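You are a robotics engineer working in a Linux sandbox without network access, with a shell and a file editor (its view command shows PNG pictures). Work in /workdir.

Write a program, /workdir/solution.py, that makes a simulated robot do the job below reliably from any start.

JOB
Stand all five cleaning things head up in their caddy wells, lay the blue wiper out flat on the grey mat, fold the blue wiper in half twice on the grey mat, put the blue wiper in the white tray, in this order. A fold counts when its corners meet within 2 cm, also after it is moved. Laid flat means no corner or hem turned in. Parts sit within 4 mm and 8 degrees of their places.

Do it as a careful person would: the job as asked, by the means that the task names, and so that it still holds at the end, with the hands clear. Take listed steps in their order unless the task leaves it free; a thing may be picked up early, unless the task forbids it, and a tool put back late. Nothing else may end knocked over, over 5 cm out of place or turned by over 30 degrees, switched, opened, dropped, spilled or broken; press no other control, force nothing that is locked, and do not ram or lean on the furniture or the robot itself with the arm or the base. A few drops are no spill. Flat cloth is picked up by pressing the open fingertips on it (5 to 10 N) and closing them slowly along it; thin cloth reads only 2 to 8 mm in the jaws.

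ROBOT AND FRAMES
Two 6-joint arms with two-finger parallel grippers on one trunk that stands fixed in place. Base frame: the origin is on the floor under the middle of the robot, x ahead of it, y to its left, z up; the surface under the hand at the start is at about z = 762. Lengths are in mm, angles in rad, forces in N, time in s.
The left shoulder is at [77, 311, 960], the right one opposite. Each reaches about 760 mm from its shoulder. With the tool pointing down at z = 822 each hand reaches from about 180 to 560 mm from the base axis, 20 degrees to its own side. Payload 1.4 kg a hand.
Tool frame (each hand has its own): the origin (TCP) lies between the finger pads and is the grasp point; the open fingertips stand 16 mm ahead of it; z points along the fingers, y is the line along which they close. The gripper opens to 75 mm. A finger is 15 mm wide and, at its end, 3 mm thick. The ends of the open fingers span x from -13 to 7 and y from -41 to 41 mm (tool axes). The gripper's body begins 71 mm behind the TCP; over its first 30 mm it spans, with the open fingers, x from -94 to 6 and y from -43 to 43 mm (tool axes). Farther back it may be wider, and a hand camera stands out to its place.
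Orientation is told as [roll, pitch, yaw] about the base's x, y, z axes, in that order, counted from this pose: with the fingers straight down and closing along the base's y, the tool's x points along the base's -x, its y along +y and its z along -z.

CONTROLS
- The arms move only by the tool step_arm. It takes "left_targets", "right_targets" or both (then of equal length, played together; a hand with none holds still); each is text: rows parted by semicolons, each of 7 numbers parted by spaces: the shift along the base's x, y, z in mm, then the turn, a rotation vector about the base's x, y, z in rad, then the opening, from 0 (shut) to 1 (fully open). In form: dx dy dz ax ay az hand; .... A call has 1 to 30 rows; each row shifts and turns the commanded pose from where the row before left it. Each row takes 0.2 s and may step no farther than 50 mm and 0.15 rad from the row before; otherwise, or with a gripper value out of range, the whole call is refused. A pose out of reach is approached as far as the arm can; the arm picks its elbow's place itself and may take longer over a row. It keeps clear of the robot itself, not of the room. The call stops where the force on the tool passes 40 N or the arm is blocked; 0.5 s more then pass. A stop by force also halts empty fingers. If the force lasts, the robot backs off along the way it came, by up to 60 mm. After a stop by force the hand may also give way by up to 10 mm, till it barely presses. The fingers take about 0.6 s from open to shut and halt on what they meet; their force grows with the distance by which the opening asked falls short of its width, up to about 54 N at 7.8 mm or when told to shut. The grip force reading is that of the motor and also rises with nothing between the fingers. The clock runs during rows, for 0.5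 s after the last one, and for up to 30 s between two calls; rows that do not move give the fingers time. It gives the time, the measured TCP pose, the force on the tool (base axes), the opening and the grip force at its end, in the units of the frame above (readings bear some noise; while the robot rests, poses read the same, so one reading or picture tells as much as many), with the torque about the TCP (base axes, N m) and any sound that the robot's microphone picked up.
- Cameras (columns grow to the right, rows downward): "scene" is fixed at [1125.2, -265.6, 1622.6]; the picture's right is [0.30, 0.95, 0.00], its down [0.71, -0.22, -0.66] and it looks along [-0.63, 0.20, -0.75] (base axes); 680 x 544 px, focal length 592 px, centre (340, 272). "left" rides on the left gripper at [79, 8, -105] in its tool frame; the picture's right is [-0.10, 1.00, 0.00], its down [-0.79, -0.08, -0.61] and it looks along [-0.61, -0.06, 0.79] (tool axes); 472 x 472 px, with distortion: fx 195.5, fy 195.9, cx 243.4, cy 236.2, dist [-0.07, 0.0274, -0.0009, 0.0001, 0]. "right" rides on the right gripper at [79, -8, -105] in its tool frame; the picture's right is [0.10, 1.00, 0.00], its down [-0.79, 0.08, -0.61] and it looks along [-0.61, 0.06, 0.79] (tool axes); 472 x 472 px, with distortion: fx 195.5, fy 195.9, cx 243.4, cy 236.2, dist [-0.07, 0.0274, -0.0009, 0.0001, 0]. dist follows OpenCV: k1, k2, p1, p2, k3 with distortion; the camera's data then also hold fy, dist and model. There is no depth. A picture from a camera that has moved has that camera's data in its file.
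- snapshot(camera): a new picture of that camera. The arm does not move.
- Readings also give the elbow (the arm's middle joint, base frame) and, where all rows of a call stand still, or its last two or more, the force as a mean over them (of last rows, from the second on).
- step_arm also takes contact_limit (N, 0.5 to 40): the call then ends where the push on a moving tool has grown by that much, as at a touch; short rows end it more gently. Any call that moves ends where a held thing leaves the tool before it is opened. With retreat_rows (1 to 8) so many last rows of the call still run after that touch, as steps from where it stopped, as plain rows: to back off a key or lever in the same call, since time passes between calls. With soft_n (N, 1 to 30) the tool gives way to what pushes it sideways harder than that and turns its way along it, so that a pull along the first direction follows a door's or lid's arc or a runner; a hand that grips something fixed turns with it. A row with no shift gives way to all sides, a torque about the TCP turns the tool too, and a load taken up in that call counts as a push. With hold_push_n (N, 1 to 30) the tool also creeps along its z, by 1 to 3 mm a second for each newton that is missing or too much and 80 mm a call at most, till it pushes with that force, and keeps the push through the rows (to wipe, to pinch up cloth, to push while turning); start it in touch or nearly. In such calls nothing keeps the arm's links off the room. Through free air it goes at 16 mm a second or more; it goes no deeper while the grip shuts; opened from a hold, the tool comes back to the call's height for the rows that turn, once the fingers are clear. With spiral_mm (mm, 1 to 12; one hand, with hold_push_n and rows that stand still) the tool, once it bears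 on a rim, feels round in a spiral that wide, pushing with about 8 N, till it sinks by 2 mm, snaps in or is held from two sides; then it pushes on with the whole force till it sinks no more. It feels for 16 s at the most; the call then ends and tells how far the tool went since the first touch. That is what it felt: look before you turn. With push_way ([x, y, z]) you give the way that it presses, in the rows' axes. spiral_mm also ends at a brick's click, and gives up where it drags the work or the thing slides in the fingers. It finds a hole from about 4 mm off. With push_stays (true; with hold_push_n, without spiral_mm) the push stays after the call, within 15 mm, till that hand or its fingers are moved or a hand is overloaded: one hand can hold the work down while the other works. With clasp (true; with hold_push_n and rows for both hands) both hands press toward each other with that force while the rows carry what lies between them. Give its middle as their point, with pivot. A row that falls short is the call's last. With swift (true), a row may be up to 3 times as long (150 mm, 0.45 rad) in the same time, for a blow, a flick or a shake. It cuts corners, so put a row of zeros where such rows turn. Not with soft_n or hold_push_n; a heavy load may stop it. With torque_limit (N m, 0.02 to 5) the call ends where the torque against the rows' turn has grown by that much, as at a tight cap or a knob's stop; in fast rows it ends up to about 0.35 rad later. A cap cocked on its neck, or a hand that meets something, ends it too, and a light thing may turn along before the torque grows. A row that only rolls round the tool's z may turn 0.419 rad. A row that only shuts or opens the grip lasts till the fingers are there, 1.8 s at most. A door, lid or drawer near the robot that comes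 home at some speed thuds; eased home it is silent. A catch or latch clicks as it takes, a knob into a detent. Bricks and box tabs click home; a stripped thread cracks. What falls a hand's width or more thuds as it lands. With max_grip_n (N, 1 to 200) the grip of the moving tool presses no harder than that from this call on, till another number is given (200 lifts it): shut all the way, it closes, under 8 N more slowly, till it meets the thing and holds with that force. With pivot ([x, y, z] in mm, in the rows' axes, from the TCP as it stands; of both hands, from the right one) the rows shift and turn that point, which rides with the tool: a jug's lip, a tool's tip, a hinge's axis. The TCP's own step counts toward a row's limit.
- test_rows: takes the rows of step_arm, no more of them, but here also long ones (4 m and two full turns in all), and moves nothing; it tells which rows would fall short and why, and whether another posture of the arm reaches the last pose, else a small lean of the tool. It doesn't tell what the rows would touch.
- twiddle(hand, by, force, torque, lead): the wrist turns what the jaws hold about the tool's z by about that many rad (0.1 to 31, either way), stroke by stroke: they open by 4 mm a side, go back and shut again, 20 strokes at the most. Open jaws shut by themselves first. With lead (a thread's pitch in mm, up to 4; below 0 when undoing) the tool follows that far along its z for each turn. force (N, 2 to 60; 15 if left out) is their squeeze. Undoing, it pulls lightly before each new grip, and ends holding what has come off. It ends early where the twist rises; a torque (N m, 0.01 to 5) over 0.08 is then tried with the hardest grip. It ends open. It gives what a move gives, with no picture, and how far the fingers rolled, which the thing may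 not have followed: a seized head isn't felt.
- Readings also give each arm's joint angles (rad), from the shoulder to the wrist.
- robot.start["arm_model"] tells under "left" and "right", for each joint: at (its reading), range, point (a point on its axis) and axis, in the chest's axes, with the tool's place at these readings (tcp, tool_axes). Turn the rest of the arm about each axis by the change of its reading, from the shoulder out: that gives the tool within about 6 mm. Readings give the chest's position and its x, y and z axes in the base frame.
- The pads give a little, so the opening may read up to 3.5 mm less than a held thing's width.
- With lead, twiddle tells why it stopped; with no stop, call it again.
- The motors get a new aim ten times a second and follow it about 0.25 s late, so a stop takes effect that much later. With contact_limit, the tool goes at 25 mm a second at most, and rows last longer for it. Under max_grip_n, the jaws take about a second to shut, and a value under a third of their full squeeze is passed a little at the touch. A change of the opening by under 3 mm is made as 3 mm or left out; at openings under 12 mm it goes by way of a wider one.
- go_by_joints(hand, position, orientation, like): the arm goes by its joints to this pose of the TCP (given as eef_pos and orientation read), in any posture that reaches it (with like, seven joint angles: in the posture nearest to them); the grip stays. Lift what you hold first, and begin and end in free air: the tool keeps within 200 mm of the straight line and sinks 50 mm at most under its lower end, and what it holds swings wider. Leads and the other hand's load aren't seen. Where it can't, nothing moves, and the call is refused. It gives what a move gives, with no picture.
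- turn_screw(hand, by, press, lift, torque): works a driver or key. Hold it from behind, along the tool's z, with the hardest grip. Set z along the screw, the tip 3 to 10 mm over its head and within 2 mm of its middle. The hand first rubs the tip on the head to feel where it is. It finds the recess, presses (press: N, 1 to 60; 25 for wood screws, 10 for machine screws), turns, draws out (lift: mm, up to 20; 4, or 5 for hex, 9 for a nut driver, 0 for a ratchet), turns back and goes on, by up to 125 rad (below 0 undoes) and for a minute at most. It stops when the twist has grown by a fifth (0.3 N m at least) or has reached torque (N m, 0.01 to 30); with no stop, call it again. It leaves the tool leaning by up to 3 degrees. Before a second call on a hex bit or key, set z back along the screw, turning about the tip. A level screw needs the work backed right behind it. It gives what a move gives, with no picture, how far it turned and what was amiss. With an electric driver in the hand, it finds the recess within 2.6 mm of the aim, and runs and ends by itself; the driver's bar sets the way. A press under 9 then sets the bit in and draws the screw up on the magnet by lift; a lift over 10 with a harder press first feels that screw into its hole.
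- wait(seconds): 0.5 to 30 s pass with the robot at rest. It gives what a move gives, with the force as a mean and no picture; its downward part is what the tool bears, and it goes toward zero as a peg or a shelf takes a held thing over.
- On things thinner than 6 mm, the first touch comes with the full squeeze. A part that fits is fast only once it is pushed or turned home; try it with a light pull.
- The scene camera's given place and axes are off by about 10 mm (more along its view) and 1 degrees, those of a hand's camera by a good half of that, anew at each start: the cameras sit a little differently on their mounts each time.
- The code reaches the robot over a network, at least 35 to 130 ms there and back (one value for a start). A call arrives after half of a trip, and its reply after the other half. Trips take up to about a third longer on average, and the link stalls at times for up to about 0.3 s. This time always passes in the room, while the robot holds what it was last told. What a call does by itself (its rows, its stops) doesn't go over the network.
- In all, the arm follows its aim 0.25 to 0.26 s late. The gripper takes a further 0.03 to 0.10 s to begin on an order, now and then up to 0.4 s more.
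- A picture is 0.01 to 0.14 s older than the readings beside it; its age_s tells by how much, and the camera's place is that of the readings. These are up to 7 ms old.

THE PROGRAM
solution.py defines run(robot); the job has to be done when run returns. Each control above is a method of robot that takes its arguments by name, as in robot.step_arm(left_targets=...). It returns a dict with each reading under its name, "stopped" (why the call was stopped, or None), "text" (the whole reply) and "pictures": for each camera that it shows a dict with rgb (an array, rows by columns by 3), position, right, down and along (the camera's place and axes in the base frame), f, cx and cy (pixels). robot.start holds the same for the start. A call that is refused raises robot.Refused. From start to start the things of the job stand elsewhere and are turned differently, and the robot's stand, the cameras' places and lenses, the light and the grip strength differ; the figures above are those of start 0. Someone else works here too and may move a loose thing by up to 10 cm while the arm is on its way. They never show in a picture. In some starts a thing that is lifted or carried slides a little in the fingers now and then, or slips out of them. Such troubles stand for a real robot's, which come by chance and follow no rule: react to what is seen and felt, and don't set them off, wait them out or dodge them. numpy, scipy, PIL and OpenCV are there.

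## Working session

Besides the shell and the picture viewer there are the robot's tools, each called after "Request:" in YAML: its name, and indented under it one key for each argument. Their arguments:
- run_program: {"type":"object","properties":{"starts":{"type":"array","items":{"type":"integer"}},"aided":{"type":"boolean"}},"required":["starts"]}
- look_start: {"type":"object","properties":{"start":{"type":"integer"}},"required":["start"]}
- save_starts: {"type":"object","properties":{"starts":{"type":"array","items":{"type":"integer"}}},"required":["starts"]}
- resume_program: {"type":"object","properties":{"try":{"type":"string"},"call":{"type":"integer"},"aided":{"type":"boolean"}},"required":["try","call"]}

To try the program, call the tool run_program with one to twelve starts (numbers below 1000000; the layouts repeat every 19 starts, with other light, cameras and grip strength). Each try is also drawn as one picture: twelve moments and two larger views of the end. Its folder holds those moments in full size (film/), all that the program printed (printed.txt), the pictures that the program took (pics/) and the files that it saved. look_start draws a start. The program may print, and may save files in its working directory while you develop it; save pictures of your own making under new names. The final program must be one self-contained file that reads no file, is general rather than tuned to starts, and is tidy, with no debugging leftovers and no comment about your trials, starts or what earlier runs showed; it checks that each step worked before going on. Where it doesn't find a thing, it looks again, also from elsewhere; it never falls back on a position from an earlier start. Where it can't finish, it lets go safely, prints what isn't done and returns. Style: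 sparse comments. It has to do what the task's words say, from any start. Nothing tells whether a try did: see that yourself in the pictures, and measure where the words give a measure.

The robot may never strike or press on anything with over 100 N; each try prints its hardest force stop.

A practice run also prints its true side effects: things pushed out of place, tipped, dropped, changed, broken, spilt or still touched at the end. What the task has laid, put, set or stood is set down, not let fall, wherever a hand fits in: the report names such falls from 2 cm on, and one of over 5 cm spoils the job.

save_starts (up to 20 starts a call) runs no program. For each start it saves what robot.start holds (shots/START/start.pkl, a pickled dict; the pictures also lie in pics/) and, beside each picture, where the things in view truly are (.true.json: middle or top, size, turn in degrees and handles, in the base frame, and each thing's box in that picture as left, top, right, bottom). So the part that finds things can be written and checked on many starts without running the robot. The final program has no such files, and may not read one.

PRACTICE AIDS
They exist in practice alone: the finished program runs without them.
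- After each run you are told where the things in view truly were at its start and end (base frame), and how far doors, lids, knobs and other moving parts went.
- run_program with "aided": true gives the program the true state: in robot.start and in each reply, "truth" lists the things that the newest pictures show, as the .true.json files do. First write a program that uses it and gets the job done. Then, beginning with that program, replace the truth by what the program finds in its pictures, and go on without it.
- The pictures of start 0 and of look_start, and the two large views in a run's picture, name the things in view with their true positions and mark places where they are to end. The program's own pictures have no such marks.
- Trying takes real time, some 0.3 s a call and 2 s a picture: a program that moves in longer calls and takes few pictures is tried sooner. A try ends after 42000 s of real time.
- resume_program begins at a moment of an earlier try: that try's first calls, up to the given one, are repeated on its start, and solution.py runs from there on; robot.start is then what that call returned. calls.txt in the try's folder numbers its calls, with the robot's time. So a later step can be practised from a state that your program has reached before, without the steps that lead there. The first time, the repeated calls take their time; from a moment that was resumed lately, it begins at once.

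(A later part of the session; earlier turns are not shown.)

```bash
cd /workdir && sed -n 1,420p src/cloth.py
```

```text
SIDE, HOOK = 294.0, vec(440, -150, MAT_TOP + 480)
# The fingertips close along `out`; with a share of 1 only the finger on that side travels.
Pinch = namedtuple("Pinch", "point out width share force tilt", defaults=(0.0, 8.5, 0.0))


def upright(yaw):
    return tool_pose((0, 0, 0), yaw)


def yaw_of(T):
    return bearing(level(T[:3, 1])) - np.pi / 2


def easiest(arm, point, width=0, force=3):
    """The pinch that asks the least of the wrist."""
    return Pinch(point, np.cross(Z, unit(level(point - arm.chain.base))), width, 0.0, force)


class Wiper:
    """Handles the blue wiper and lays it out flat."""

    def __init__(self, rig):
        self.rig, self.left, self.right = rig, rig.left, rig.right
        self.mat = rig.mat.pose[:3, 3]
        self.sideways = dict.fromkeys((self.right, self.left), -np.pi / 2)
        self.sheet, self.holds, self.doubled, self.layered, self.way = None, {}, False, False, 0
        self.random, self.doubt = np.random.default_rng(0), 0

    def survey(self, z=MAT_TOP):
        self.rig.park()
        STATE["tag"] = "survey"  #DBG
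        return self.glance(z)

    def glance(self, z):
        self.sheet = Sheet(self.rig.look("scene"), [body for name, body in self.rig.solids.items() if name != "tray"], z)
        report(self)  #DBG
        return self.sheet

    def stances(self, arm, pinch, facing, spare=8):
        """Ways for this hand to make the pinch, best first: cost and the poses above, at and after it."""
        found = []
        yaws = bearing(pinch.out) + vec(-1, 1) * np.pi / 2
        for yaw in yaws if facing is None else yaws[np.cos(yaws - facing) > 0]:
            for lean in (0, 0.1, -0.1, 0.2, -0.2, 0.3, -0.3, 0.4, -0.4, 0.5, 0.6, 0.7):
                T = at_tip(pinch.point, rot(pinch.tilt * np.cross(Z, pinch.out)) @ tool_pose((0, 0, 0), yaw, lean, yaw)[:3, :3])
                poses = np.array([shifted(T, 65 * Z), T, shifted(T, -pinch.out * pinch.share * pinch.width / 2)])
                if (arm.reaches(poses, spare / 100).all() and arm.reaches(arm.pushing(T, -pinch.force * Z), (spare - 8) / 300)
                        and room(arm.balls(poses, pinch.width), self.rig.solids.values()).min() > spare):
                    found.append((abs(lean) + 0.1 * abs(arm.joints_for(T)[5]), poses))
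        return sorted(found, key=lambda stance: stance[0])

    def choose(self, pinches, yaws=None, spare=8):
        options = [[(cost, arm, poses) for cost, poses in self.stances(arm, pinch, (yaws or {}).get(arm), spare)] for arm, pinch in pinches.items()]
        holding = [arm.balls([arm.aim]) for arm in self.holds if arm not in pinches]
        for choice in sorted(itertools.product(*options), key=lambda choice: sum(option[0] for option in choice)):
            balls = [arm.balls(poses, 45) for _, arm, poses in choice] + holding
            if len(balls) == 1 or apart(*balls).min() > 2 * spare:
                return {arm: poses for _, arm, poses in choice}
        return None

    def approach(self, aim, arms, yaws):
        """Brings the hands over the places that aim(sheet) names, and corrects these by a look from there."""
        rig, wanted = self.rig, lambda: {arm: pinch for arm, pinch in aim(self.sheet).items() if arm in arms}
        for arm in rig.arms.values():
            if arm not in arms and arm not in self.holds:
                rig.park(arm)
        pinches = wanted()
        poses = self.choose(pinches, yaws) or self.choose(pinches, yaws, 3)
        for _ in range(3):
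            if not poses:
                raise Trouble("the hands can't get at the blue wiper")
            for arm, pinch in pinches.items():
                rig.travel(arm, poses[arm][0], pinch.width / 75)
            STATE["tag"] = "hover"  #DBG
            for arm, pinch in pinches.items():
                self.sheet.refine(rig.learn(arm), pinch.point)
            planned, pinches = pinches, wanted()
            log("refined", [pinches[arm].point - planned[arm].point for arm in pinches])  #DBG
            yaws = {arm: yaw_of(poses[arm][1]) for arm in poses}
            poses = self.choose(pinches, yaws) or self.choose(pinches, yaws, 3)
            if poses and all(norm(pinches[arm].point - planned[arm].point) < 25 for arm in pinches):
                return pinches, poses
        raise Trouble("the blue wiper isn't where it was seen")

    def bedded(self, pinch, attempt):
        """The pinch, tilted so that both fingers bear where the mat's edge runs between them, and varied with each attempt."""
        inner, outer = (int(self.on_mat([pinch.point + way * pinch.width / 2 * pinch.out])) for way in (-1, 1))
        tilt = (inner - outer) * (0.035 + 0.03 * attempt) or (0, 0.04, -0.04)[attempt]
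        return pinch._replace(width=max(pinch.width, 34 + 8 * attempt), force=pinch.force + attempt, tilt=tilt)

    def take(self, aim, yaws=None):
        arms = list(aim(self.sheet))
        for attempt in range(3):
            self.pinch(*self.approach(lambda sheet: {arm: self.bedded(pinch, attempt) for arm, pinch in aim(sheet).items()}, arms, yaws))
            arms = [arm for arm in arms if arm.gap < 0.5]
            if not arms:
                return
            for arm in arms:
                log("NOTE MISSED", arm.side, attempt, self.holds[arm][0].tilt)  #DBG
                del self.holds[arm]
        raise Trouble("the fingers don't get hold of the blue wiper")

    def lower(self, goals, height=12):
        """Comes down to just over the poses; gives how far each hand has to aim aside to get there."""
        above = {arm: shifted(goal, height * Z) for arm, goal in goals.items()}
        self.rig.move(above, 20)
        self.rig.settle(above, 2.0, 2)
        return {arm: level(tip_of(arm.aim) - tip_of(above[arm])) for arm in goals}

    def pinch(self, pinches, poses):
        """Presses the fingertips on the cloth and closes them along it, so that it rises between them."""
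        rig, lags = self.rig, self.lower({arm: poses[arm][1] for arm in poses})
        # Rows without any shift would wait for the fingers.
        pushes = {arm: [shifted(arm.pushing(T, -pinch.force * Z), lags[arm] - k % 2 * 0.2 * Z)
                        for k, T in enumerate([poses[arm][1], *between(*poses[arm][1:], 7)])] for arm, pinch in pinches.items()}
        rig.move({arm: [shifted(poses[arm][1], lags[arm]), pushes[arm][0]] for arm in poses}, 8)
        STATE["tag"] = "pressed"; [log("pressed", arm.side, arm.tip - pinches[arm].point, arm.force) for arm in poses]  #DBG
        for rows in (7, 4, 2):
            closing = {arm: np.linspace(arm.opening, 0, rows + 1)[1:] for arm in poses}
            if rig.play({arm: path[-rows:] for arm, path in pushes.items()}, closing):
                break
        self.holds.update({arm: (pinches[arm], poses[arm][2]) for arm in poses})
        rig.grip({arm: 0.0 for arm in poses}, 3 if any(arm.opening for arm in poses) else 1)
        rig.move({arm: shifted(poses[arm][2], 25 * Z) for arm in poses}, 12)
        STATE["tag"] = "lifted"; [(self.rig.look(arm.side), log("lifted", arm.side, "GAP", arm.gap)) for arm in poses]  #DBG

    def check_holds(self):
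        if any(arm.gap < 0.5 for arm in self.holds):
            raise Trouble("the fingers don't hold the blue wiper")

    def route(self, goals, speed=20, square=False, starts=None):
        return {arm: leaned(arm, path, square) for arm, path in self.rig.plan(goals, speed, starts).items()}

    def carry(self, goals, speed=20, square=False):
        paths = self.route(goals, speed, square)
        if not self.rig.allows(paths, -4):
            raise Trouble("there is no room to carry the blue wiper")
        for _ in range(3):
            finished = self.rig.play(paths)
            self.check_holds()
            if finished:
                return
            if max(norm(arm.force) for arm in paths) > 25:
                break
            done = sum(np.linalg.norm(tip_of(path) - arm.tip, axis=1) for arm, path in paths.items()).argmin()
            paths = {arm: path[done:] for arm, path in paths.items()}
        raise Trouble("the arms were stopped with the blue wiper")

    def first_allowed(self, options, square=False, margin=10):
        """The first of these lists of poses that the arms can follow."""
        for goals in options:
            if self.rig.allows(self.route(goals, 45, square, {arm: poses[0] for arm, poses in goals.items()}), margin):
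                return goals
        raise Trouble("there is no room to lay the blue wiper down")

    def unpinch(self):
        """Opens the fingers along the surface, which draws the pleat between them flat again."""
        rig, paths, openings = self.rig, {}, {}
        for arm in self.holds:
            pinch, taken = self.holds[arm]
            out = unit(level(arm.aim[:3, :3] @ taken[:3, :3].T @ pinch.out))
            down = shifted(arm.aim, (pinch.point[2] - tip_of(arm.aim)[2]) * Z)
            paths[arm] = [down] + [arm.pushing(shifted(down, out * pinch.share * pinch.width * k / 16), -4 * Z) for k in (0, 0, *range(9))]
            openings[arm] = np.r_[0, 0, 0, np.linspace(0, pinch.width / 75, 9)]
        if not rig.play(paths, openings) and max(arm.gap for arm in paths) < 15:
            rig.play(paths, openings)
        STATE["tag"] = "opened"; [rig.look(arm.side) for arm in paths]  #DBG
        self.withdraw(*paths)

    def withdraw(self, *arms):
        openings = {arm: np.maximum(arm.opening, (0, 0, 0.3, 0.6)) for arm in arms}
        self.rig.play({arm: leaned(arm, between(arm.aim, shifted(arm.aim, 60 * Z), 4)) for arm in arms}, openings)
        for arm in arms:
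            del self.holds[arm]

    def let_go(self):
        """Leaves the wiper to one hand, which lays it down over the mat."""
        rig, arms = self.rig, sorted(self.holds, key=lambda arm: (arm.gap > 0.5, -arm.sign))
        for arm in arms:
            if arm is arms[-1] and arm.gap > 0.5 and arm.tip[2] > MAT_TOP + 40:
                spots = (vec(0, -30, max(arm.tip[2] - MAT_TOP, 200)), vec(-20, 60, 60), vec(-30, 130, 12))
                with suppress(Trouble):
                    rig.play(self.route({arm: [at_tip(self.place() + spot * vec(1, arm.sign, 1), upright(0)) for spot in spots]}, 25))
            rig.grip({arm: 0.5}, 3)
            del self.holds[arm]
            with suppress(Trouble):
                rig.play(self.route({arm: shifted(arm.aim, vec(0, 30 * arm.sign, 50))}, 15))
            with suppress(Trouble):
                rig.park(arm)

    def tighten(self, expected, square=False):
        """Moves the hands apart until the cloth between them is taut; gives their distance."""
        for _ in range(14):
            way = unit(level(self.left.tip - self.right.tip))
            self.carry({arm: shifted(arm.aim, way * arm.sign * 8) for arm in self.holds}, square=square)
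            span = norm(self.left.tip - self.right.tip)
            if norm(tip_of(self.left.aim) - tip_of(self.right.aim)) - span > (14 if span > expected else 26):
                break
        log("span %.0f" % span, self.left.force, self.right.force)  #DBG
        return span

    def along_edge(self, sheet, corner, turn):
        """A pinch on the edge, a little way counter-clockwise from a corner; a narrow, light one takes the top layer alone."""
        along = unit(sheet.ring[(corner.index + 45) % len(sheet.ring)] - corner.point)
        inward = np.cross(Z, along)
        point = sheet.edge_point(corner.point + 75 * along, -inward) + (16 + 18 * abs(turn)) * inward
        return Pinch(point, rot(turn * Z) @ -along, *((34, 0.0, 6.5) if self.layered else (54,)))

    def anywhere(self, arm):
        """A pinch on the part of the wiper that is nearest to this arm."""
        spots = sorted(0.6 * self.sheet.ring[::15] + 0.4 * self.sheet.middle, key=lambda spot: norm(spot - arm.chain.base))
        for spot in spots:
            pinch = easiest(arm, spot, 40, 7)
            if self.choose({arm: pinch}):
                return {arm: pinch}
        raise Trouble(f"the {arm.side} hand can't get at the blue wiper")

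    def hang_up(self):
        """Lifts the wiper high with the right hand, by its edge, so that no corner is crushed."""
        arm, side = self.right, Y + self.layered * X
        tips = sorted(self.sheet.corners, key=lambda corner: 25 * corner.angle - corner.point @ side + self.random.normal(0, self.doubt))
        # The broad sides of the fingers face away from the heap, or they would clamp its folds.
        facing = lambda pinch: {arm: bearing(np.cross(Z, pinch.out))}

        def handy(sheet, point, leeway):
            pinch = lambda turn: self.along_edge(sheet, sheet.corner_near(point), turn)
            able = lambda turn: all(self.choose({arm: pinch(turn + more)}, facing(pinch(turn))) for more in {-leeway, leeway})
            return next(map(pinch, filter(able, (0, -0.2, 0.2, -0.4, 0.4, -0.6, -0.8))), None)

        tip, first = next(((tip, pinch) for tip in tips if (pinch := handy(self.sheet, tip.point, 0.12))), (None, None))
        judge(self, "drag", tip.point if tip else self.sheet.middle)  #DBG
        if tip:
            self.take(lambda sheet: {arm: handy(sheet, tip.point, 0) or first}, facing(first))
        else:
            nearest = self.anywhere(arm)
            self.take(lambda sheet: nearest)
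        halfway = at_tip((arm.tip + HOOK) / 2 + 80 * Z, upright(wrap(yaw_of(arm.aim)) / 2))
        self.carry({arm: [shifted(arm.aim, 100 * Z), halfway, at_tip(HOOK, upright(-0.5))]}, 30)

    def hanging(self, view, centre):
        """The hanging wiper's picture, cast on an upright plane through this point; and that plane's level axis."""
        across = unit(np.cross(centre - view.eye, Z))
        heights, runs = np.arange(MAT_TOP + 40, HOOK[2] - 40, 2.0), np.arange(-130, 131, 2.0)
        grid = level(centre) + heights[:, None, None] * Z + runs[:, None] * across
        labels, count = ndimage.label(view.evidence(grid, "wiper")[0] > 0.5)
        if not count:
            raise Trouble("the hanging wiper isn't in sight")
        return grid[labels == 1 + np.bincount(labels.ravel())[1:].argmax()], across

    def lowest(self, views, guess):
        """Where the views' rays through the wiper's lowest point meet."""
        rays = []
        for view in views:
            points = self.hanging(view, guess)[0]
            rays.append(unit(points[points[:, 2] < points[:, 2].min() + 5].mean(0) - view.eye))
        asides = [np.eye(3) - np.outer(ray, ray) for ray in rays]
        return np.linalg.solve(sum(asides) + 0.003 * np.eye(3), sum(aside @ view.eye for aside, view in zip(asides, views)) + 0.003 * guess)

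    def section(self, views, point):
        """The middle, the length and the heading of the wiper's level section near this point."""
        axes, ends = [], []
        for view in views:
            points, across = self.hanging(view, point)
            runs = (points[np.abs(points[:, 2] - point[2]) < 4] - point) @ across
            if not len(runs):
                raise Trouble("the hanging wiper isn't in sight")
            axes.append(across[:2])
            ends.append((runs.min(), runs.max()))
        middle = np.linalg.lstsq(np.r_[axes, 0.2 * np.eye(2)], np.r_[np.mean(ends, 1), 0, 0], rcond=None)[0]
        widths = np.ptp(ends, axis=1)
        chords = [(length, way) for length in range(50, 101, 10) for way in np.arange(-2.7, 0.35, 0.1)]
        length, way = min(chords, key=lambda chord: norm(np.hypot(chord[0] * (axes @ heading(chord[1])[:2]), 22) - widths) + abs(chord[0] - 75) / 5)
        log("NOTE section", widths.round(), middle.round(), length, round(way, 1))  #DBG
        return point + vec(*middle, 0), length, way

    def catch(self):
        """Takes the hanging wiper in the left hand, by its edge just above the lowest corner."""
        rig, arm, views, tip = self.rig, self.left, [], HOOK - 300 * Z
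        facing = lambda point, way, back: at_tip(point - back * heading(way), tool_pose((0, 0, 0), way, 1.4, way)[:3, :3])
        STATE["tag"] = "air"  #DBG
        for way in (-1.7, -0.5, -1.1):
            rig.travel(arm, facing(tip + 60 * Z, way, 125), 1.0)
            rig.wait(0.5)
            views.append(rig.look(arm.side))
            tip = self.lowest(views, tip)
            self.layered = HOOK[2] - tip[2] < 185
            if self.layered:
                raise Trouble("the blue wiper hangs folded")
        rig.look("scene"); log("NOTE tip", (tip - HOOK).round(), arm.side, (own_corners(rig) - tip).round().astype(int).tolist())  #DBG
        middle, length, way = self.section(views, tip + 48 * Z)
        edge = middle - (length / 2 - 20) * heading(way)
        way = np.clip(way, -1.7, -0.6)
        rig.travel(arm, facing(edge, way, 70))
        rig.settle({arm: facing(edge, way, 70)}, 3, 1)
        rig.move({arm: shifted(arm.aim, 70 * heading(way))}, 14)
        rig.look(arm.side)  #DBG
        rig.grip({arm: 0.0}, 6)
        rig.look("scene"); log("NOTE caught", arm.gap, (own_corners(rig) - arm.tip).round().astype(int).tolist())  #DBG
        if arm.gap > 0.5:
            self.holds[arm] = None
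        return arm in self.holds

    def offer(self):
        """Turns the hanging wiper until the left hand catches it."""
        for spin in (-0.5, 0.5, -1.3, 1.3):
            self.carry({self.right: at_tip(HOOK, upright(spin))}, 30)
            if self.catch():
                return
            self.rig.play(self.route({self.left: shifted(self.left.aim, -110 * self.left.aim[:3, 2])}))
        raise Trouble("the left hand doesn't catch the blue wiper")

    def lay(self, way, yaws, square, aside=(0, 0)):
        """Hangs the wiper taut between the hands and draws it down on the mat, going ahead (1) or back (-1)."""
        def poses(spots, span):
            splays = [np.interp(spot[2] - MAT_TOP, (40, 250), (0, 0.25)) for spot in spots]
            return {arm: [at_tip(spot + arm.sign * span / 2 * Y, rot(-arm.sign * splay * X) @ upright(yaws[arm])[:3, :3])
                          for spot, splay in zip(spots, splays)] for arm in yaws}

        span, middle = norm(self.left.tip - self.right.tip), vec(400, self.mat[1] - 15, MAT_TOP)
        rises = (poses([middle + vec(dx, 0, z), middle + 320 * Z], span) for z in (200, 120) for dx in (0, 50, -50))
        rise = self.first_allowed(({arm: [arm.aim, shifted(arm.aim, 50 * Z), *path] for arm, path in rise.items()} for rise in rises), square, 0)
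        self.carry(rise, 25, square)
        span = self.tighten(SIDE - 82, square)
        STATE["tag"] = "hang"; self.rig.look("scene")  #DBG
        shifts = ((0, 0), (15, 0), (-15, 0), (0, -15), (30, 0), (-30, 0), (-15, -25), (15, -25), (0, -50))
        steps = lambda drag: ((SIDE + drag, SIDE + 2), (SIDE + drag - 70, SIDE - 26), (drag - 10, 45), (drag - 45, 20), (0, 6))
        lays = self.first_allowed((poses([self.place(dx, dy) + vec(*aside, 0) + vec(way * (SIDE / 2 - 10 - back), 0, z) for back, z in steps(drag)], span)
                                   for drag in (100, 80, 60) for dx, dy in shifts), square, 5)
        self.carry(lays, 20, square)
        STATE["tag"] = "down"; self.rig.look("scene")  #DBG

    def place(self, dx=0, dy=0):
        """Where on the mat the wiper is to lie: within easy reach, and away from the caddy."""
        caddy = self.rig.solids["caddy"]
        crowded = caddy.gap(self.mat + np.outer(np.linspace(-150, 150, 7), X) + vec(0, SIDE / 2, 10)).min() < 110
        return self.mat + vec(np.clip(430 - self.mat[0], -15, 15) + dx, (-28 if crowded else np.clip(-self.mat[1], -12, 12)) + dy, 0)

    def pair(self, first, second):
        """Pinches at two points that close along the line between them."""
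        right, left = sorted((first, second), key=lambda point: point[1])
        share = np.clip((norm(left - right) - 165) / 45, 0, 1)
        return {self.right: Pinch(right, unit(right - left), 45, share), self.left: Pinch(left, unit(left - right), 45, share)}

    def at_hem(self, sheet, first, second):
        """Pinches on the edge between two corners, which follow each other counter-clockwise."""
        first, second = (sheet.corner_near(point).point for point in (first, second))
        along = unit(second - first)
        edges = [sheet.edge_point(point, np.cross(along, Z)) for point in (first + 31 * along, second - 31 * along)]
        return self.pair(*(edge + 11 * np.cross(Z, along) for edge in edges))

    def hems(self):
        """Pairs of corners that may be the ends of a clean hem, the likeliest first."""
        sheet, found = self.sheet, []
        for a, b in itertools.permutations(sheet.corners, 2):
            along, edge = b.point - a.point, sheet.stretch(a.index, b.index)
            bulge = np.cross(edge - a.point, unit(along))[:, 2]
            if 230 < norm(along) < SIDE + 30 and len(edge) * sheet.CELL < 1.5 * norm(along) and abs(unit(along)[1]) > 0.4:
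                cost = (abs(norm(along) - SIDE) / 40 + np.abs(np.r_[bulge[:30], bulge[-30:]]).max() / 15 + np.ptp(bulge) / 70
                        + sum(max(0, abs(corner.angle - 1.55) - 0.15) for corner in (a, b)) * 2 + 0.1 * (along[1] < 0) + 0.7 * (along[1] * self.way > 0))
                if self.doubled:
                    # The crease lies nearest, and a true corner has trailed farthest.
                    cost += (sheet.ring[:, 0].max() - max(a.point[0], b.point[0])) / 40 + 0.8 * (along[0] > 30) + 3 * (along[1] < 0)
                found.append((cost, a.point, b.point))
        return sorted(found, key=lambda hem: hem[0])

    def on_mat(self, points=None, margin=0):
        return (np.abs(apply(inv(self.rig.mat.pose), self.sheet.ring if points is None else points)[:, :2]) < MAT_HALF - margin).all()

    def nearer_first(self, point):
        return sorted(self.rig.arms.values(), key=lambda arm: -arm.sign * point[1])

    def examine(self, corners):
        """Improves the outline round these corners by a close look at each."""
        rig = self.rig
        for corner in sorted(corners, key=lambda corner: -corner[0]):
            arm = self.nearer_first(corner)[0]
            far = corner[0] > self.sheet.middle[0]
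            goals = (leaned(arm, at_tip(corner + vec(-20 if far else 75, 0, z), upright(0)))[0] for z in (60, 100, 140))
            goal = next((goal for goal in goals if room(arm.balls([goal], 75), rig.solids.values()).min() > 12), None)
            if goal is not None:
                if apart(arm.balls([goal], 75), rig.other(arm).balls([rig.other(arm).aim])).min() < 60:
                    rig.park(rig.other(arm))
                rig.travel(arm, goal, 1.0)
                STATE["tag"] = "examine"  #DBG
                self.sheet.refine(rig.learn(arm), corner, 130)

    def stance(self, pinch, arms):
        return next(((arm, stances[0][1]) for arm in arms if (stances := self.stances(arm, pinch, None))), (None, None))

    def iron(self, corner, out, reach):
        """Pins the cloth with one finger, sweeps a turned-up corner outward with the other and presses it down."""
        rig, width, tilt = self.rig, min(75, reach - 6), 0.15
        pinch = Pinch(corner - (reach - width / 2 - 9) * out, out, width, 1 + 18 / width, 4, -tilt)
        arm, poses = self.stance(pinch, self.nearer_first(corner))
        if not arm:
            return
        _, end, begin = poses
        rig.park(rig.other(arm))
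        rig.travel(arm, leaned(arm, shifted(begin, 65 * Z))[0], 0.0)
        STATE["tag"] = "hover"; rig.look(arm.side)  #DBG
        lag = self.lower({arm: begin}, 25)[arm]
        swept = shifted(end, width / 2 * tilt * Z)
        flat = at_tip(tip_of(end), rot((tilt + 0.03) * np.cross(Z, out)) @ end[:3, :3])
        pushes = [arm.pushing(T, -pinch.force * Z) for T in [begin, begin, *between(begin, swept, 8), *between(swept, flat, 3), flat, flat]]
        path = np.array([shifted(T, lag) for T in [*between(shifted(begin, 25 * Z), begin, 3), *pushes]])
        rig.play({arm: leaned(arm, path, True, 0.02)}, {arm: np.r_[[0] * 4, np.linspace(0, 1, 9), [1] * 5] * width / 75})
        STATE["tag"] = "opened"; rig.look(arm.side); log("ironed", arm.tip - tip_of(flat), arm.force)  #DBG
        rig.play(self.route({arm: shifted(arm.aim, 65 * Z)}, 15))

    def press(self, poses):
        """Sets shut fingers lightly down on the wiper."""
        for arm in poses:
            self.rig.travel(arm, poses[arm][0], 0.0)
        downs = {arm: poses[arm][1] for arm in poses}
        lags = self.lower(downs)
        self.rig.move({arm: [shifted(T, lags[arm]), shifted(arm.pushing(T, -3 * Z), lags[arm])] for arm, T in downs.items()}, 8)

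    def smooth(self, done):
        """Strokes two corners apart that lie too near each other, which draws a ripple out; gives their numbers."""
        rig, corners = self.rig, self.sheet.quad()
```

```bash
cd /workdir && sed -n 420,600p src/cloth.py && cat src/sheet.py
```

```text
        rig, corners = self.rig, self.sheet.quad()
        spots = corners + 50 * unit(self.sheet.middle - corners)
        lacks = [(SIDE * np.sqrt(2 - (i - j) % 2) - norm(corners[i] - corners[j]), i, j)
                 for i, j in itertools.permutations(range(4), 2) if i // 2 <= j // 2 and {i, j} not in done]
        for lack, i, j in sorted(lacks, reverse=True):
            if lack > 15 and (poses := self.choose({self.right: easiest(self.right, spots[i]), self.left: easiest(self.left, spots[j])})):
                stroke = min(lack / 2 + 18, 32) * unit(spots[j] - spots[i])
                with suppress(Trouble):
                    downs = {arm: poses[arm][1] for arm in poses}
                    paths = self.route({arm: shifted(T, arm.sign * stroke) for arm, T in downs.items()}, 5, starts=downs)
                    if rig.clearance(paths, 0).min() > 5:
                        rig.park()
                        self.press(poses)
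                        STATE["tag"] = "smooth"; before = {arm: arm.tip for arm in poses}  #DBG
                        rig.play({arm: [arm.pushing(T, -4 * Z) for T in path] for arm, path in paths.items()})
                        log("NOTE smooth", i, j, round(lack), [round((arm.tip - before[arm]) @ unit(stroke)) for arm in poses], *[arm.force for arm in poses])  #DBG
                        rig.play(self.route({arm: shifted(arm.pose, 50 * Z) for arm in poses}, 12))
                        return {i, j}
        return None

    def flaws(self):
        """How far the spread wiper is from flat in size and along its hems; how blunt each corner is, and which are turned in."""
        sheet = self.sheet
        corners = lambda: (sheet.misfit(SIDE, SIDE)[2], [sheet.corner_near(corner).angle for corner in sheet.quad()])
        from_afar = corners()
        self.examine(sheet.quad())
        blunt, angles = np.stack([from_afar, corners()], 1)
        size, stray, _ = sheet.misfit(SIDE, SIDE)
        log("NOTE flaws", round(size), round(stray), *blunt.round(), angles.sum(0), "true", miss_of(self))  #DBG
        return size, stray, blunt, (angles.sum(0) > 4.1) & (blunt.min(0) > 7) | (blunt.min(0) > 13)

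    def across(self, sheet, share):
        """Pinches on the left and right hems, this share of the way from the near corners to the far ones."""
        corners, pinches = sheet.quad(), {}
        for arm, near, far in ((self.right, *corners[:2]), (self.left, *corners[:1:-1])):
            along = unit(far - near)
            out = arm.sign * np.cross(Z, along)
            point = sheet.edge_point(near + share * (far - near), out) - (16 - 4 * arm.sign) * out
            pinches[arm] = Pinch(point, heading(max(bearing(along), bearing(point - arm.chain.base) - 0.45)), 42)
        return pinches

    def abreast(self, yaws, spots, span, lean=0.3):
        """Poses with the hands to the left and right of these spots, tilted ahead as they near the level z = 0."""
        tilts = [np.interp(spot[2], (30, 120), (0.7, 0)) for spot in spots]
        leans = {self.right: 0.3, self.left: lean} if yaws is self.sideways else dict.fromkeys(yaws, 0)
        return {arm: [at_tip(spot + arm.sign * span / 2 * Y, rot(-tilt * Y) @ tool_pose((0, 0, 0), yaw, leans[arm], -arm.sign * np.pi / 2)[:3, :3])
                      for spot, tilt in zip(spots, tilts)] for arm, yaw in yaws.items()}

    def lay_doubled(self, yaws, drop, ends=None):
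        """Draws the hanging wiper taut and lays it down toward the robot, doubled along the line between the hands."""
        def lay(lean, drag, end):
            steps = ((drop + drag, drop + 7), (drop + drag - 80, drop - 21), (drag - 35, 40), (drag - 70, 20), (0, 8))
            spots = np.array([vec(back, 0, z) for back, z in steps])
            if slanting:
                # A corner hangs beyond each hand: the left one is trailed out sideways, the right one is kept off the mat.
                spots += [(0, 20, 0), (0, 20, 0), (0, 20, 25), (0, -5, 15), (0, -40, 3)]
            paths = self.abreast(yaws, spots, span, lean)
            paths[self.right] = [shifted(T, slanting * z * Z) for T, z in zip(paths[self.right], (0, 0, 25, 40, 52))]
            return {arm: end @ [*path, shifted(path[-1], vec(0, 45 * arm.sign, 7))] for arm, path in paths.items()}

        slanting, span = yaws is not self.sideways, self.tighten(SIDE - 34) + 5
        STATE["tag"] = "hang"; self.rig.look("scene")  #DBG
        if ends is None:
            x, y = max(self.mat[0] - 170, 315), min(self.place()[1], self.mat[1] - np.clip(self.mat[1] / 2, -12, 42))
            ends = [pose((x + dx, y + dy, MAT_TOP)) for dx in (0, 15, 30, 50) for dy in (0, 15, -10, 30, -30, 55, -55)]
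        paths = self.first_allowed((lay(lean, drag, end) for drag in (110, 95, 80, 60) for end in ends for lean in (0.3, 0.05)), False, 4)
        self.carry({arm: path[:-1] for arm, path in paths.items()}, 18)
        STATE["tag"] = "down"; self.rig.look("scene")  #DBG

    def slip_off(self, *arms):
        """Draws the fingers sideways off the crease."""
        left = unit(level(self.left.tip - self.right.tip))
        paths = self.route({arm: [arm.aim, shifted(arm.aim, 45 * arm.sign * left + 7 * Z)] for arm in arms}, 8)
        self.rig.play(paths, {arm: max(0.2, arm.opening) for arm in arms})
        self.withdraw(*arms)
        self.doubled, self.way = not self.holds, 0

    def lift_ridge(self, share):
        self.take(lambda sheet: self.across(sheet, share), self.sideways)
        x, y, _ = (self.left.tip + self.right.tip) / 2
        middle = vec(x, min(y, 45), MAT_TOP + share * SIDE + 10)
        self.carry(self.abreast(self.sideways, [middle], norm(self.left.tip - self.right.tip)))

    def lay_slanting(self):
        """Doubles the wiper along a line beside its diagonal, which leaves one whole hem bare."""
        left, right = self.left, self.right
        yaws = {right: -1.2, left: -np.pi / 2}
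        self.hang_up()
        self.offer()
        self.carry(self.abreast(yaws, [vec(440, self.mat[1] / 2 - 20, MAT_TOP + 290)], norm(left.tip - right.tip) - 20))
        self.lay_doubled(yaws, 243)
        self.rig.grip({right: 0.5}, 4)
        self.slip_off(right, left)

    def lay_square(self, limit):
        """Lays the wiper out by its best hem, if there is one that the hands can get at."""
        log("NOTE hems", [round(float(h[0]), 1) for h in self.hems()[:3]])  #DBG
        yaws = {self.right: 0.0, self.left: 0.0}
        for cost, first, second in self.hems():
            if cost < limit and self.choose(self.at_hem(self.sheet, first, second), yaws):
                judge(self, "hem", first, second)  #DBG
                self.take(lambda sheet: self.at_hem(sheet, first, second), yaws)
                self.doubled, self.way = False, np.sign(second[1] - first[1])
                self.lay(self.way, yaws, True)
                self.unpinch()
                return True
        return False

    def tidy(self):
        """Strokes out ripples and irons curled corners; tells whether the wiper then lies flat, and whether a corner stays turned in."""
        stroked, ironed = [], False
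        while True:
            size, stray, blunt, turned = self.flaws()
            curled = turned | (blunt.max(0) >= 10) & (blunt.min(0) >= 5)
            if len(stroked) < 3 and (pair := self.smooth(stroked)):
                stroked.append(pair)
            elif curled.any() and size < 24 and not ironed:
                ironed = True
                for corner, depth in zip(self.sheet.quad()[curled], blunt.max(0)[curled]):
                    with suppress(Trouble):
                        self.iron(corner, unit(corner - self.sheet.middle), np.clip(2 * depth + 15, 52, 81))
            else:
                return size < 18 and stray < 9 and not turned.any() and self.on_mat(), turned.any() and max(size, stray) < 24
            self.survey()

    def turn_over(self):
        """Brings the underside up, so that what was tucked under can be ironed."""
        self.lift_ridge(0.69)
        self.lay_doubled(self.sideways, 0.69 * SIDE - 21)
        self.slip_off(self.right, self.left)
        self.survey()
        corners = self.sheet.quad()
        self.examine(corners[1:3])
        for k, blunt in zip((1, 2), self.sheet.misfit(SIDE, 0.69 * SIDE)[2][1:3]):
            log("NOTE turned", k, round(blunt))  #DBG
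            if blunt > 9:
                out = unit(unit(corners[k] - corners[k - 1]) + unit(corners[k] - corners[k + 1]))
                self.iron(corners[k], out, np.clip(2 * blunt + 15, 52, 81))
        self.survey()
        self.lay_square(6)

    def spread(self):
        lays = self.doubt = 0
        for left in range(40, -1, -1):
            late()  #DBG
            try:
                sheet = self.survey()
                checkpoint(self.rig, "spread", doubled=self.doubled, layered=self.layered, stage=0)  #DBG
                flat, turned = self.tidy() if max(sheet.misfit(SIDE, SIDE)[:2]) < 40 else (False, False)
                if flat:
                    return
                if not left:
                    break
                lays += 1
                if lays < 6 and turned and self.choose(self.across(self.sheet, 0.69), self.sideways):
                    self.turn_over()
                elif lays > 4 or sheet.area < (0.4 if self.doubled else 0.75) * SIDE ** 2 or not self.lay_square(2.6):
                    lays = 0
                    self.lay_slanting()
            except Trouble as trouble:  #DBG
                log("TROUBLE", trouble, why())  #DBG
                """  #DBG
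            except Trouble:
                """  #DBG
                self.doubled &= not self.holds
                self.let_go()
            self.doubt = 40
        raise Trouble("the blue wiper could not be laid flat")
def crossing(first, second):
    """Where two level lines, each a point and a direction, meet."""
    (p, u), (q, v) = first, second
    sine = np.cross(u, v)[2]
    return p + u * np.cross(q - p, v)[2] / (sine if abs(sine) > 1e-3 else 1e-3)


def line_through(points):
    ux, uy, x, y = cv2.fitLine(np.float32(points[:, :2]), cv2.DIST_HUBER, 2.0, 0.01, 0.01).ravel()
    return vec(x, y, MAT_TOP), vec(ux, uy, 0)


Corner = namedtuple("Corner", "index point inward angle")


class Sheet:
    """The wiper's outline as seen from above, pieced together from pictures."""

    CELL = 2.0
    GRID = np.stack(np.meshgrid(np.arange(140, 900, CELL), np.arange(-720, 520, CELL), [MAT_TOP], indexing="ij"), -1)[:, :, 0]

    def __init__(self, view, solids=(), z=MAT_TOP):
        self.z = z
        self.blue = view.evidence(self.GRID + (z + 1.5 - MAT_TOP) * Z, "wiper")[0]
        for solid in solids:
            self.blue[solid.gap(self.GRID + 5 * Z) < 5] = 0
        self.trace()

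    def refine(self, view, centre, radius=90):
        """Takes a part of the outline from a closer picture; what stands up is cut back by both pictures."""
        near = np.linalg.norm((self.GRID - centre)[..., :2], axis=-1) < radius
        blue, shown = view.evidence(self.GRID[near] + (self.z + 1.5 - MAT_TOP) * Z, "wiper")
        if shown[self.blue[near] > 0.5].any() and blue[shown & (self.blue[near] > 0.5)].mean() < 0.4:
            raise Trouble("the blue wiper isn't where it was seen")
        self.blue[near] = np.where(shown, np.minimum(blue, ndimage.maximum_filter(self.blue, 9)[near]), self.blue[near])
        self.trace()

    def trace(self):
        mask = cv2.morphologyEx(np.uint8(self.blue > 0.55), cv2.MORPH_OPEN, np.ones((2, 2), np.uint8), anchor=(0, 0))
        mask = np.roll(mask, (1, 1), (0, 1))
        contour = max(cv2.findContours(mask, cv2.RETR_EXTERNAL, cv2.CHAIN_APPROX_NONE)[0], key=cv2.contourArea, default=None)
        if contour is None or cv2.contourArea(contour) * self.CELL ** 2 < 4000:
            raise Trouble("the blue wiper isn't in sight")
        ring = ndimage.gaussian_filter1d(self.GRID[contour[:, 0, 1], contour[:, 0, 0]], 1.0, axis=0, mode="wrap")
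        twice = np.cross(ring, np.roll(ring, -1, 0))[:, 2].sum()
        ring = np.concatenate([ring, ring[:1]])[::1 if twice > 0 else -1]
        run = np.r_[0, np.cumsum(np.linalg.norm(np.diff(ring, axis=0), axis=1))]
        self.ring = np.stack([np.interp(np.arange(0, run[-1], self.CELL), run, ring[:, k]) for k in range(3)], 1)
        self.area = abs(twice) / 2 + run[-1] * self.CELL / 2
        self.box = np.c_[cv2.boxPoints(cv2.minAreaRect(np.float32(self.ring[:, :2]))), np.full(4, MAT_TOP)]
        self.middle = self.box.mean(0)
        self.corners = self.find_corners()

    def stretch(self, first, last):
        return self.ring[np.arange(first, first + (last - first) % len(self.ring) + 1) % len(self.ring)]

    def find_corners(self):
        before, after = (unit(np.roll(self.ring, k, 0) - self.ring) for k in (12, -12))
        angles = np.arctan2(np.cross(after, before)[:, 2], (after * before).sum(1)) % (2 * np.pi)
        corners = []
        for k in np.flatnonzero((angles == ndimage.minimum_filter1d(angles, 21, mode="wrap")) & (angles < 2.5)):
            point = crossing(line_through(self.stretch(k - 14, k - 3)), line_through(self.stretch(k + 3, k + 14)))
            corners.append(Corner(k, point if norm(point - self.ring[k]) < 7 else self.ring[k], unit(before[k] + after[k]), angles[k]))
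        return corners

    def corner_near(self, point):
        return min(self.corners, key=lambda corner: norm(corner.point - point) + 15 * corner.angle)

    def edge_point(self, point, out):
        """The outermost place of the outline on a line through the point."""
        aside = np.abs(np.cross(self.ring - point, out)[:, 2])
        reach = ((self.ring - point) @ out)[aside < max(6, aside.min() + 1)]
        return point + out * np.median(reach[reach > reach.max() - 8])

    def quad(self):
        """The corners at which the outline's sides would meet: near right, far right, far left, near left."""
        corners = self.box[np.argsort([bearing(corner - self.middle) for corner in self.box])]
        for reach in (40, 20):
            lines = []
            for a, b in zip(corners, np.roll(corners, -1, 0)):
                along, across = (self.ring - a) @ (b - a) / norm(b - a) ** 2, np.cross(self.ring - a, unit(b - a))[:, 2]
                side = self.ring[(np.abs(along - 0.5) < 0.42) & (np.abs(across) < reach)]
                lines.append(line_through(side) if len(side) > 20 else (a, unit(b - a)))
            corners = np.array([crossing(lines[k - 1], lines[k]) for k in range(4)])
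        return corners

    def misfit(self, length, width):
        """By how many mm the outline departs from a rectangle: in its sides' lengths, in their course, and at each corner."""
        corners = self.quad()
        ends = np.roll(corners, -1, 0)
        sides = np.linalg.norm(ends - corners, axis=1)
        size = min(np.abs(sides - np.tile(pair, 2)).max() for pair in ((length, width), (width, length)))
        gaps = np.linalg.norm(self.ring[:, None] - corners, axis=2)
        strays = np.abs([np.cross(self.ring - a, unit(b - a))[:, 2] for a, b in zip(corners, ends)]).min(0)
        return float(size), float(strays[gaps.min(1) > 30].max()), gaps.min(0)
```

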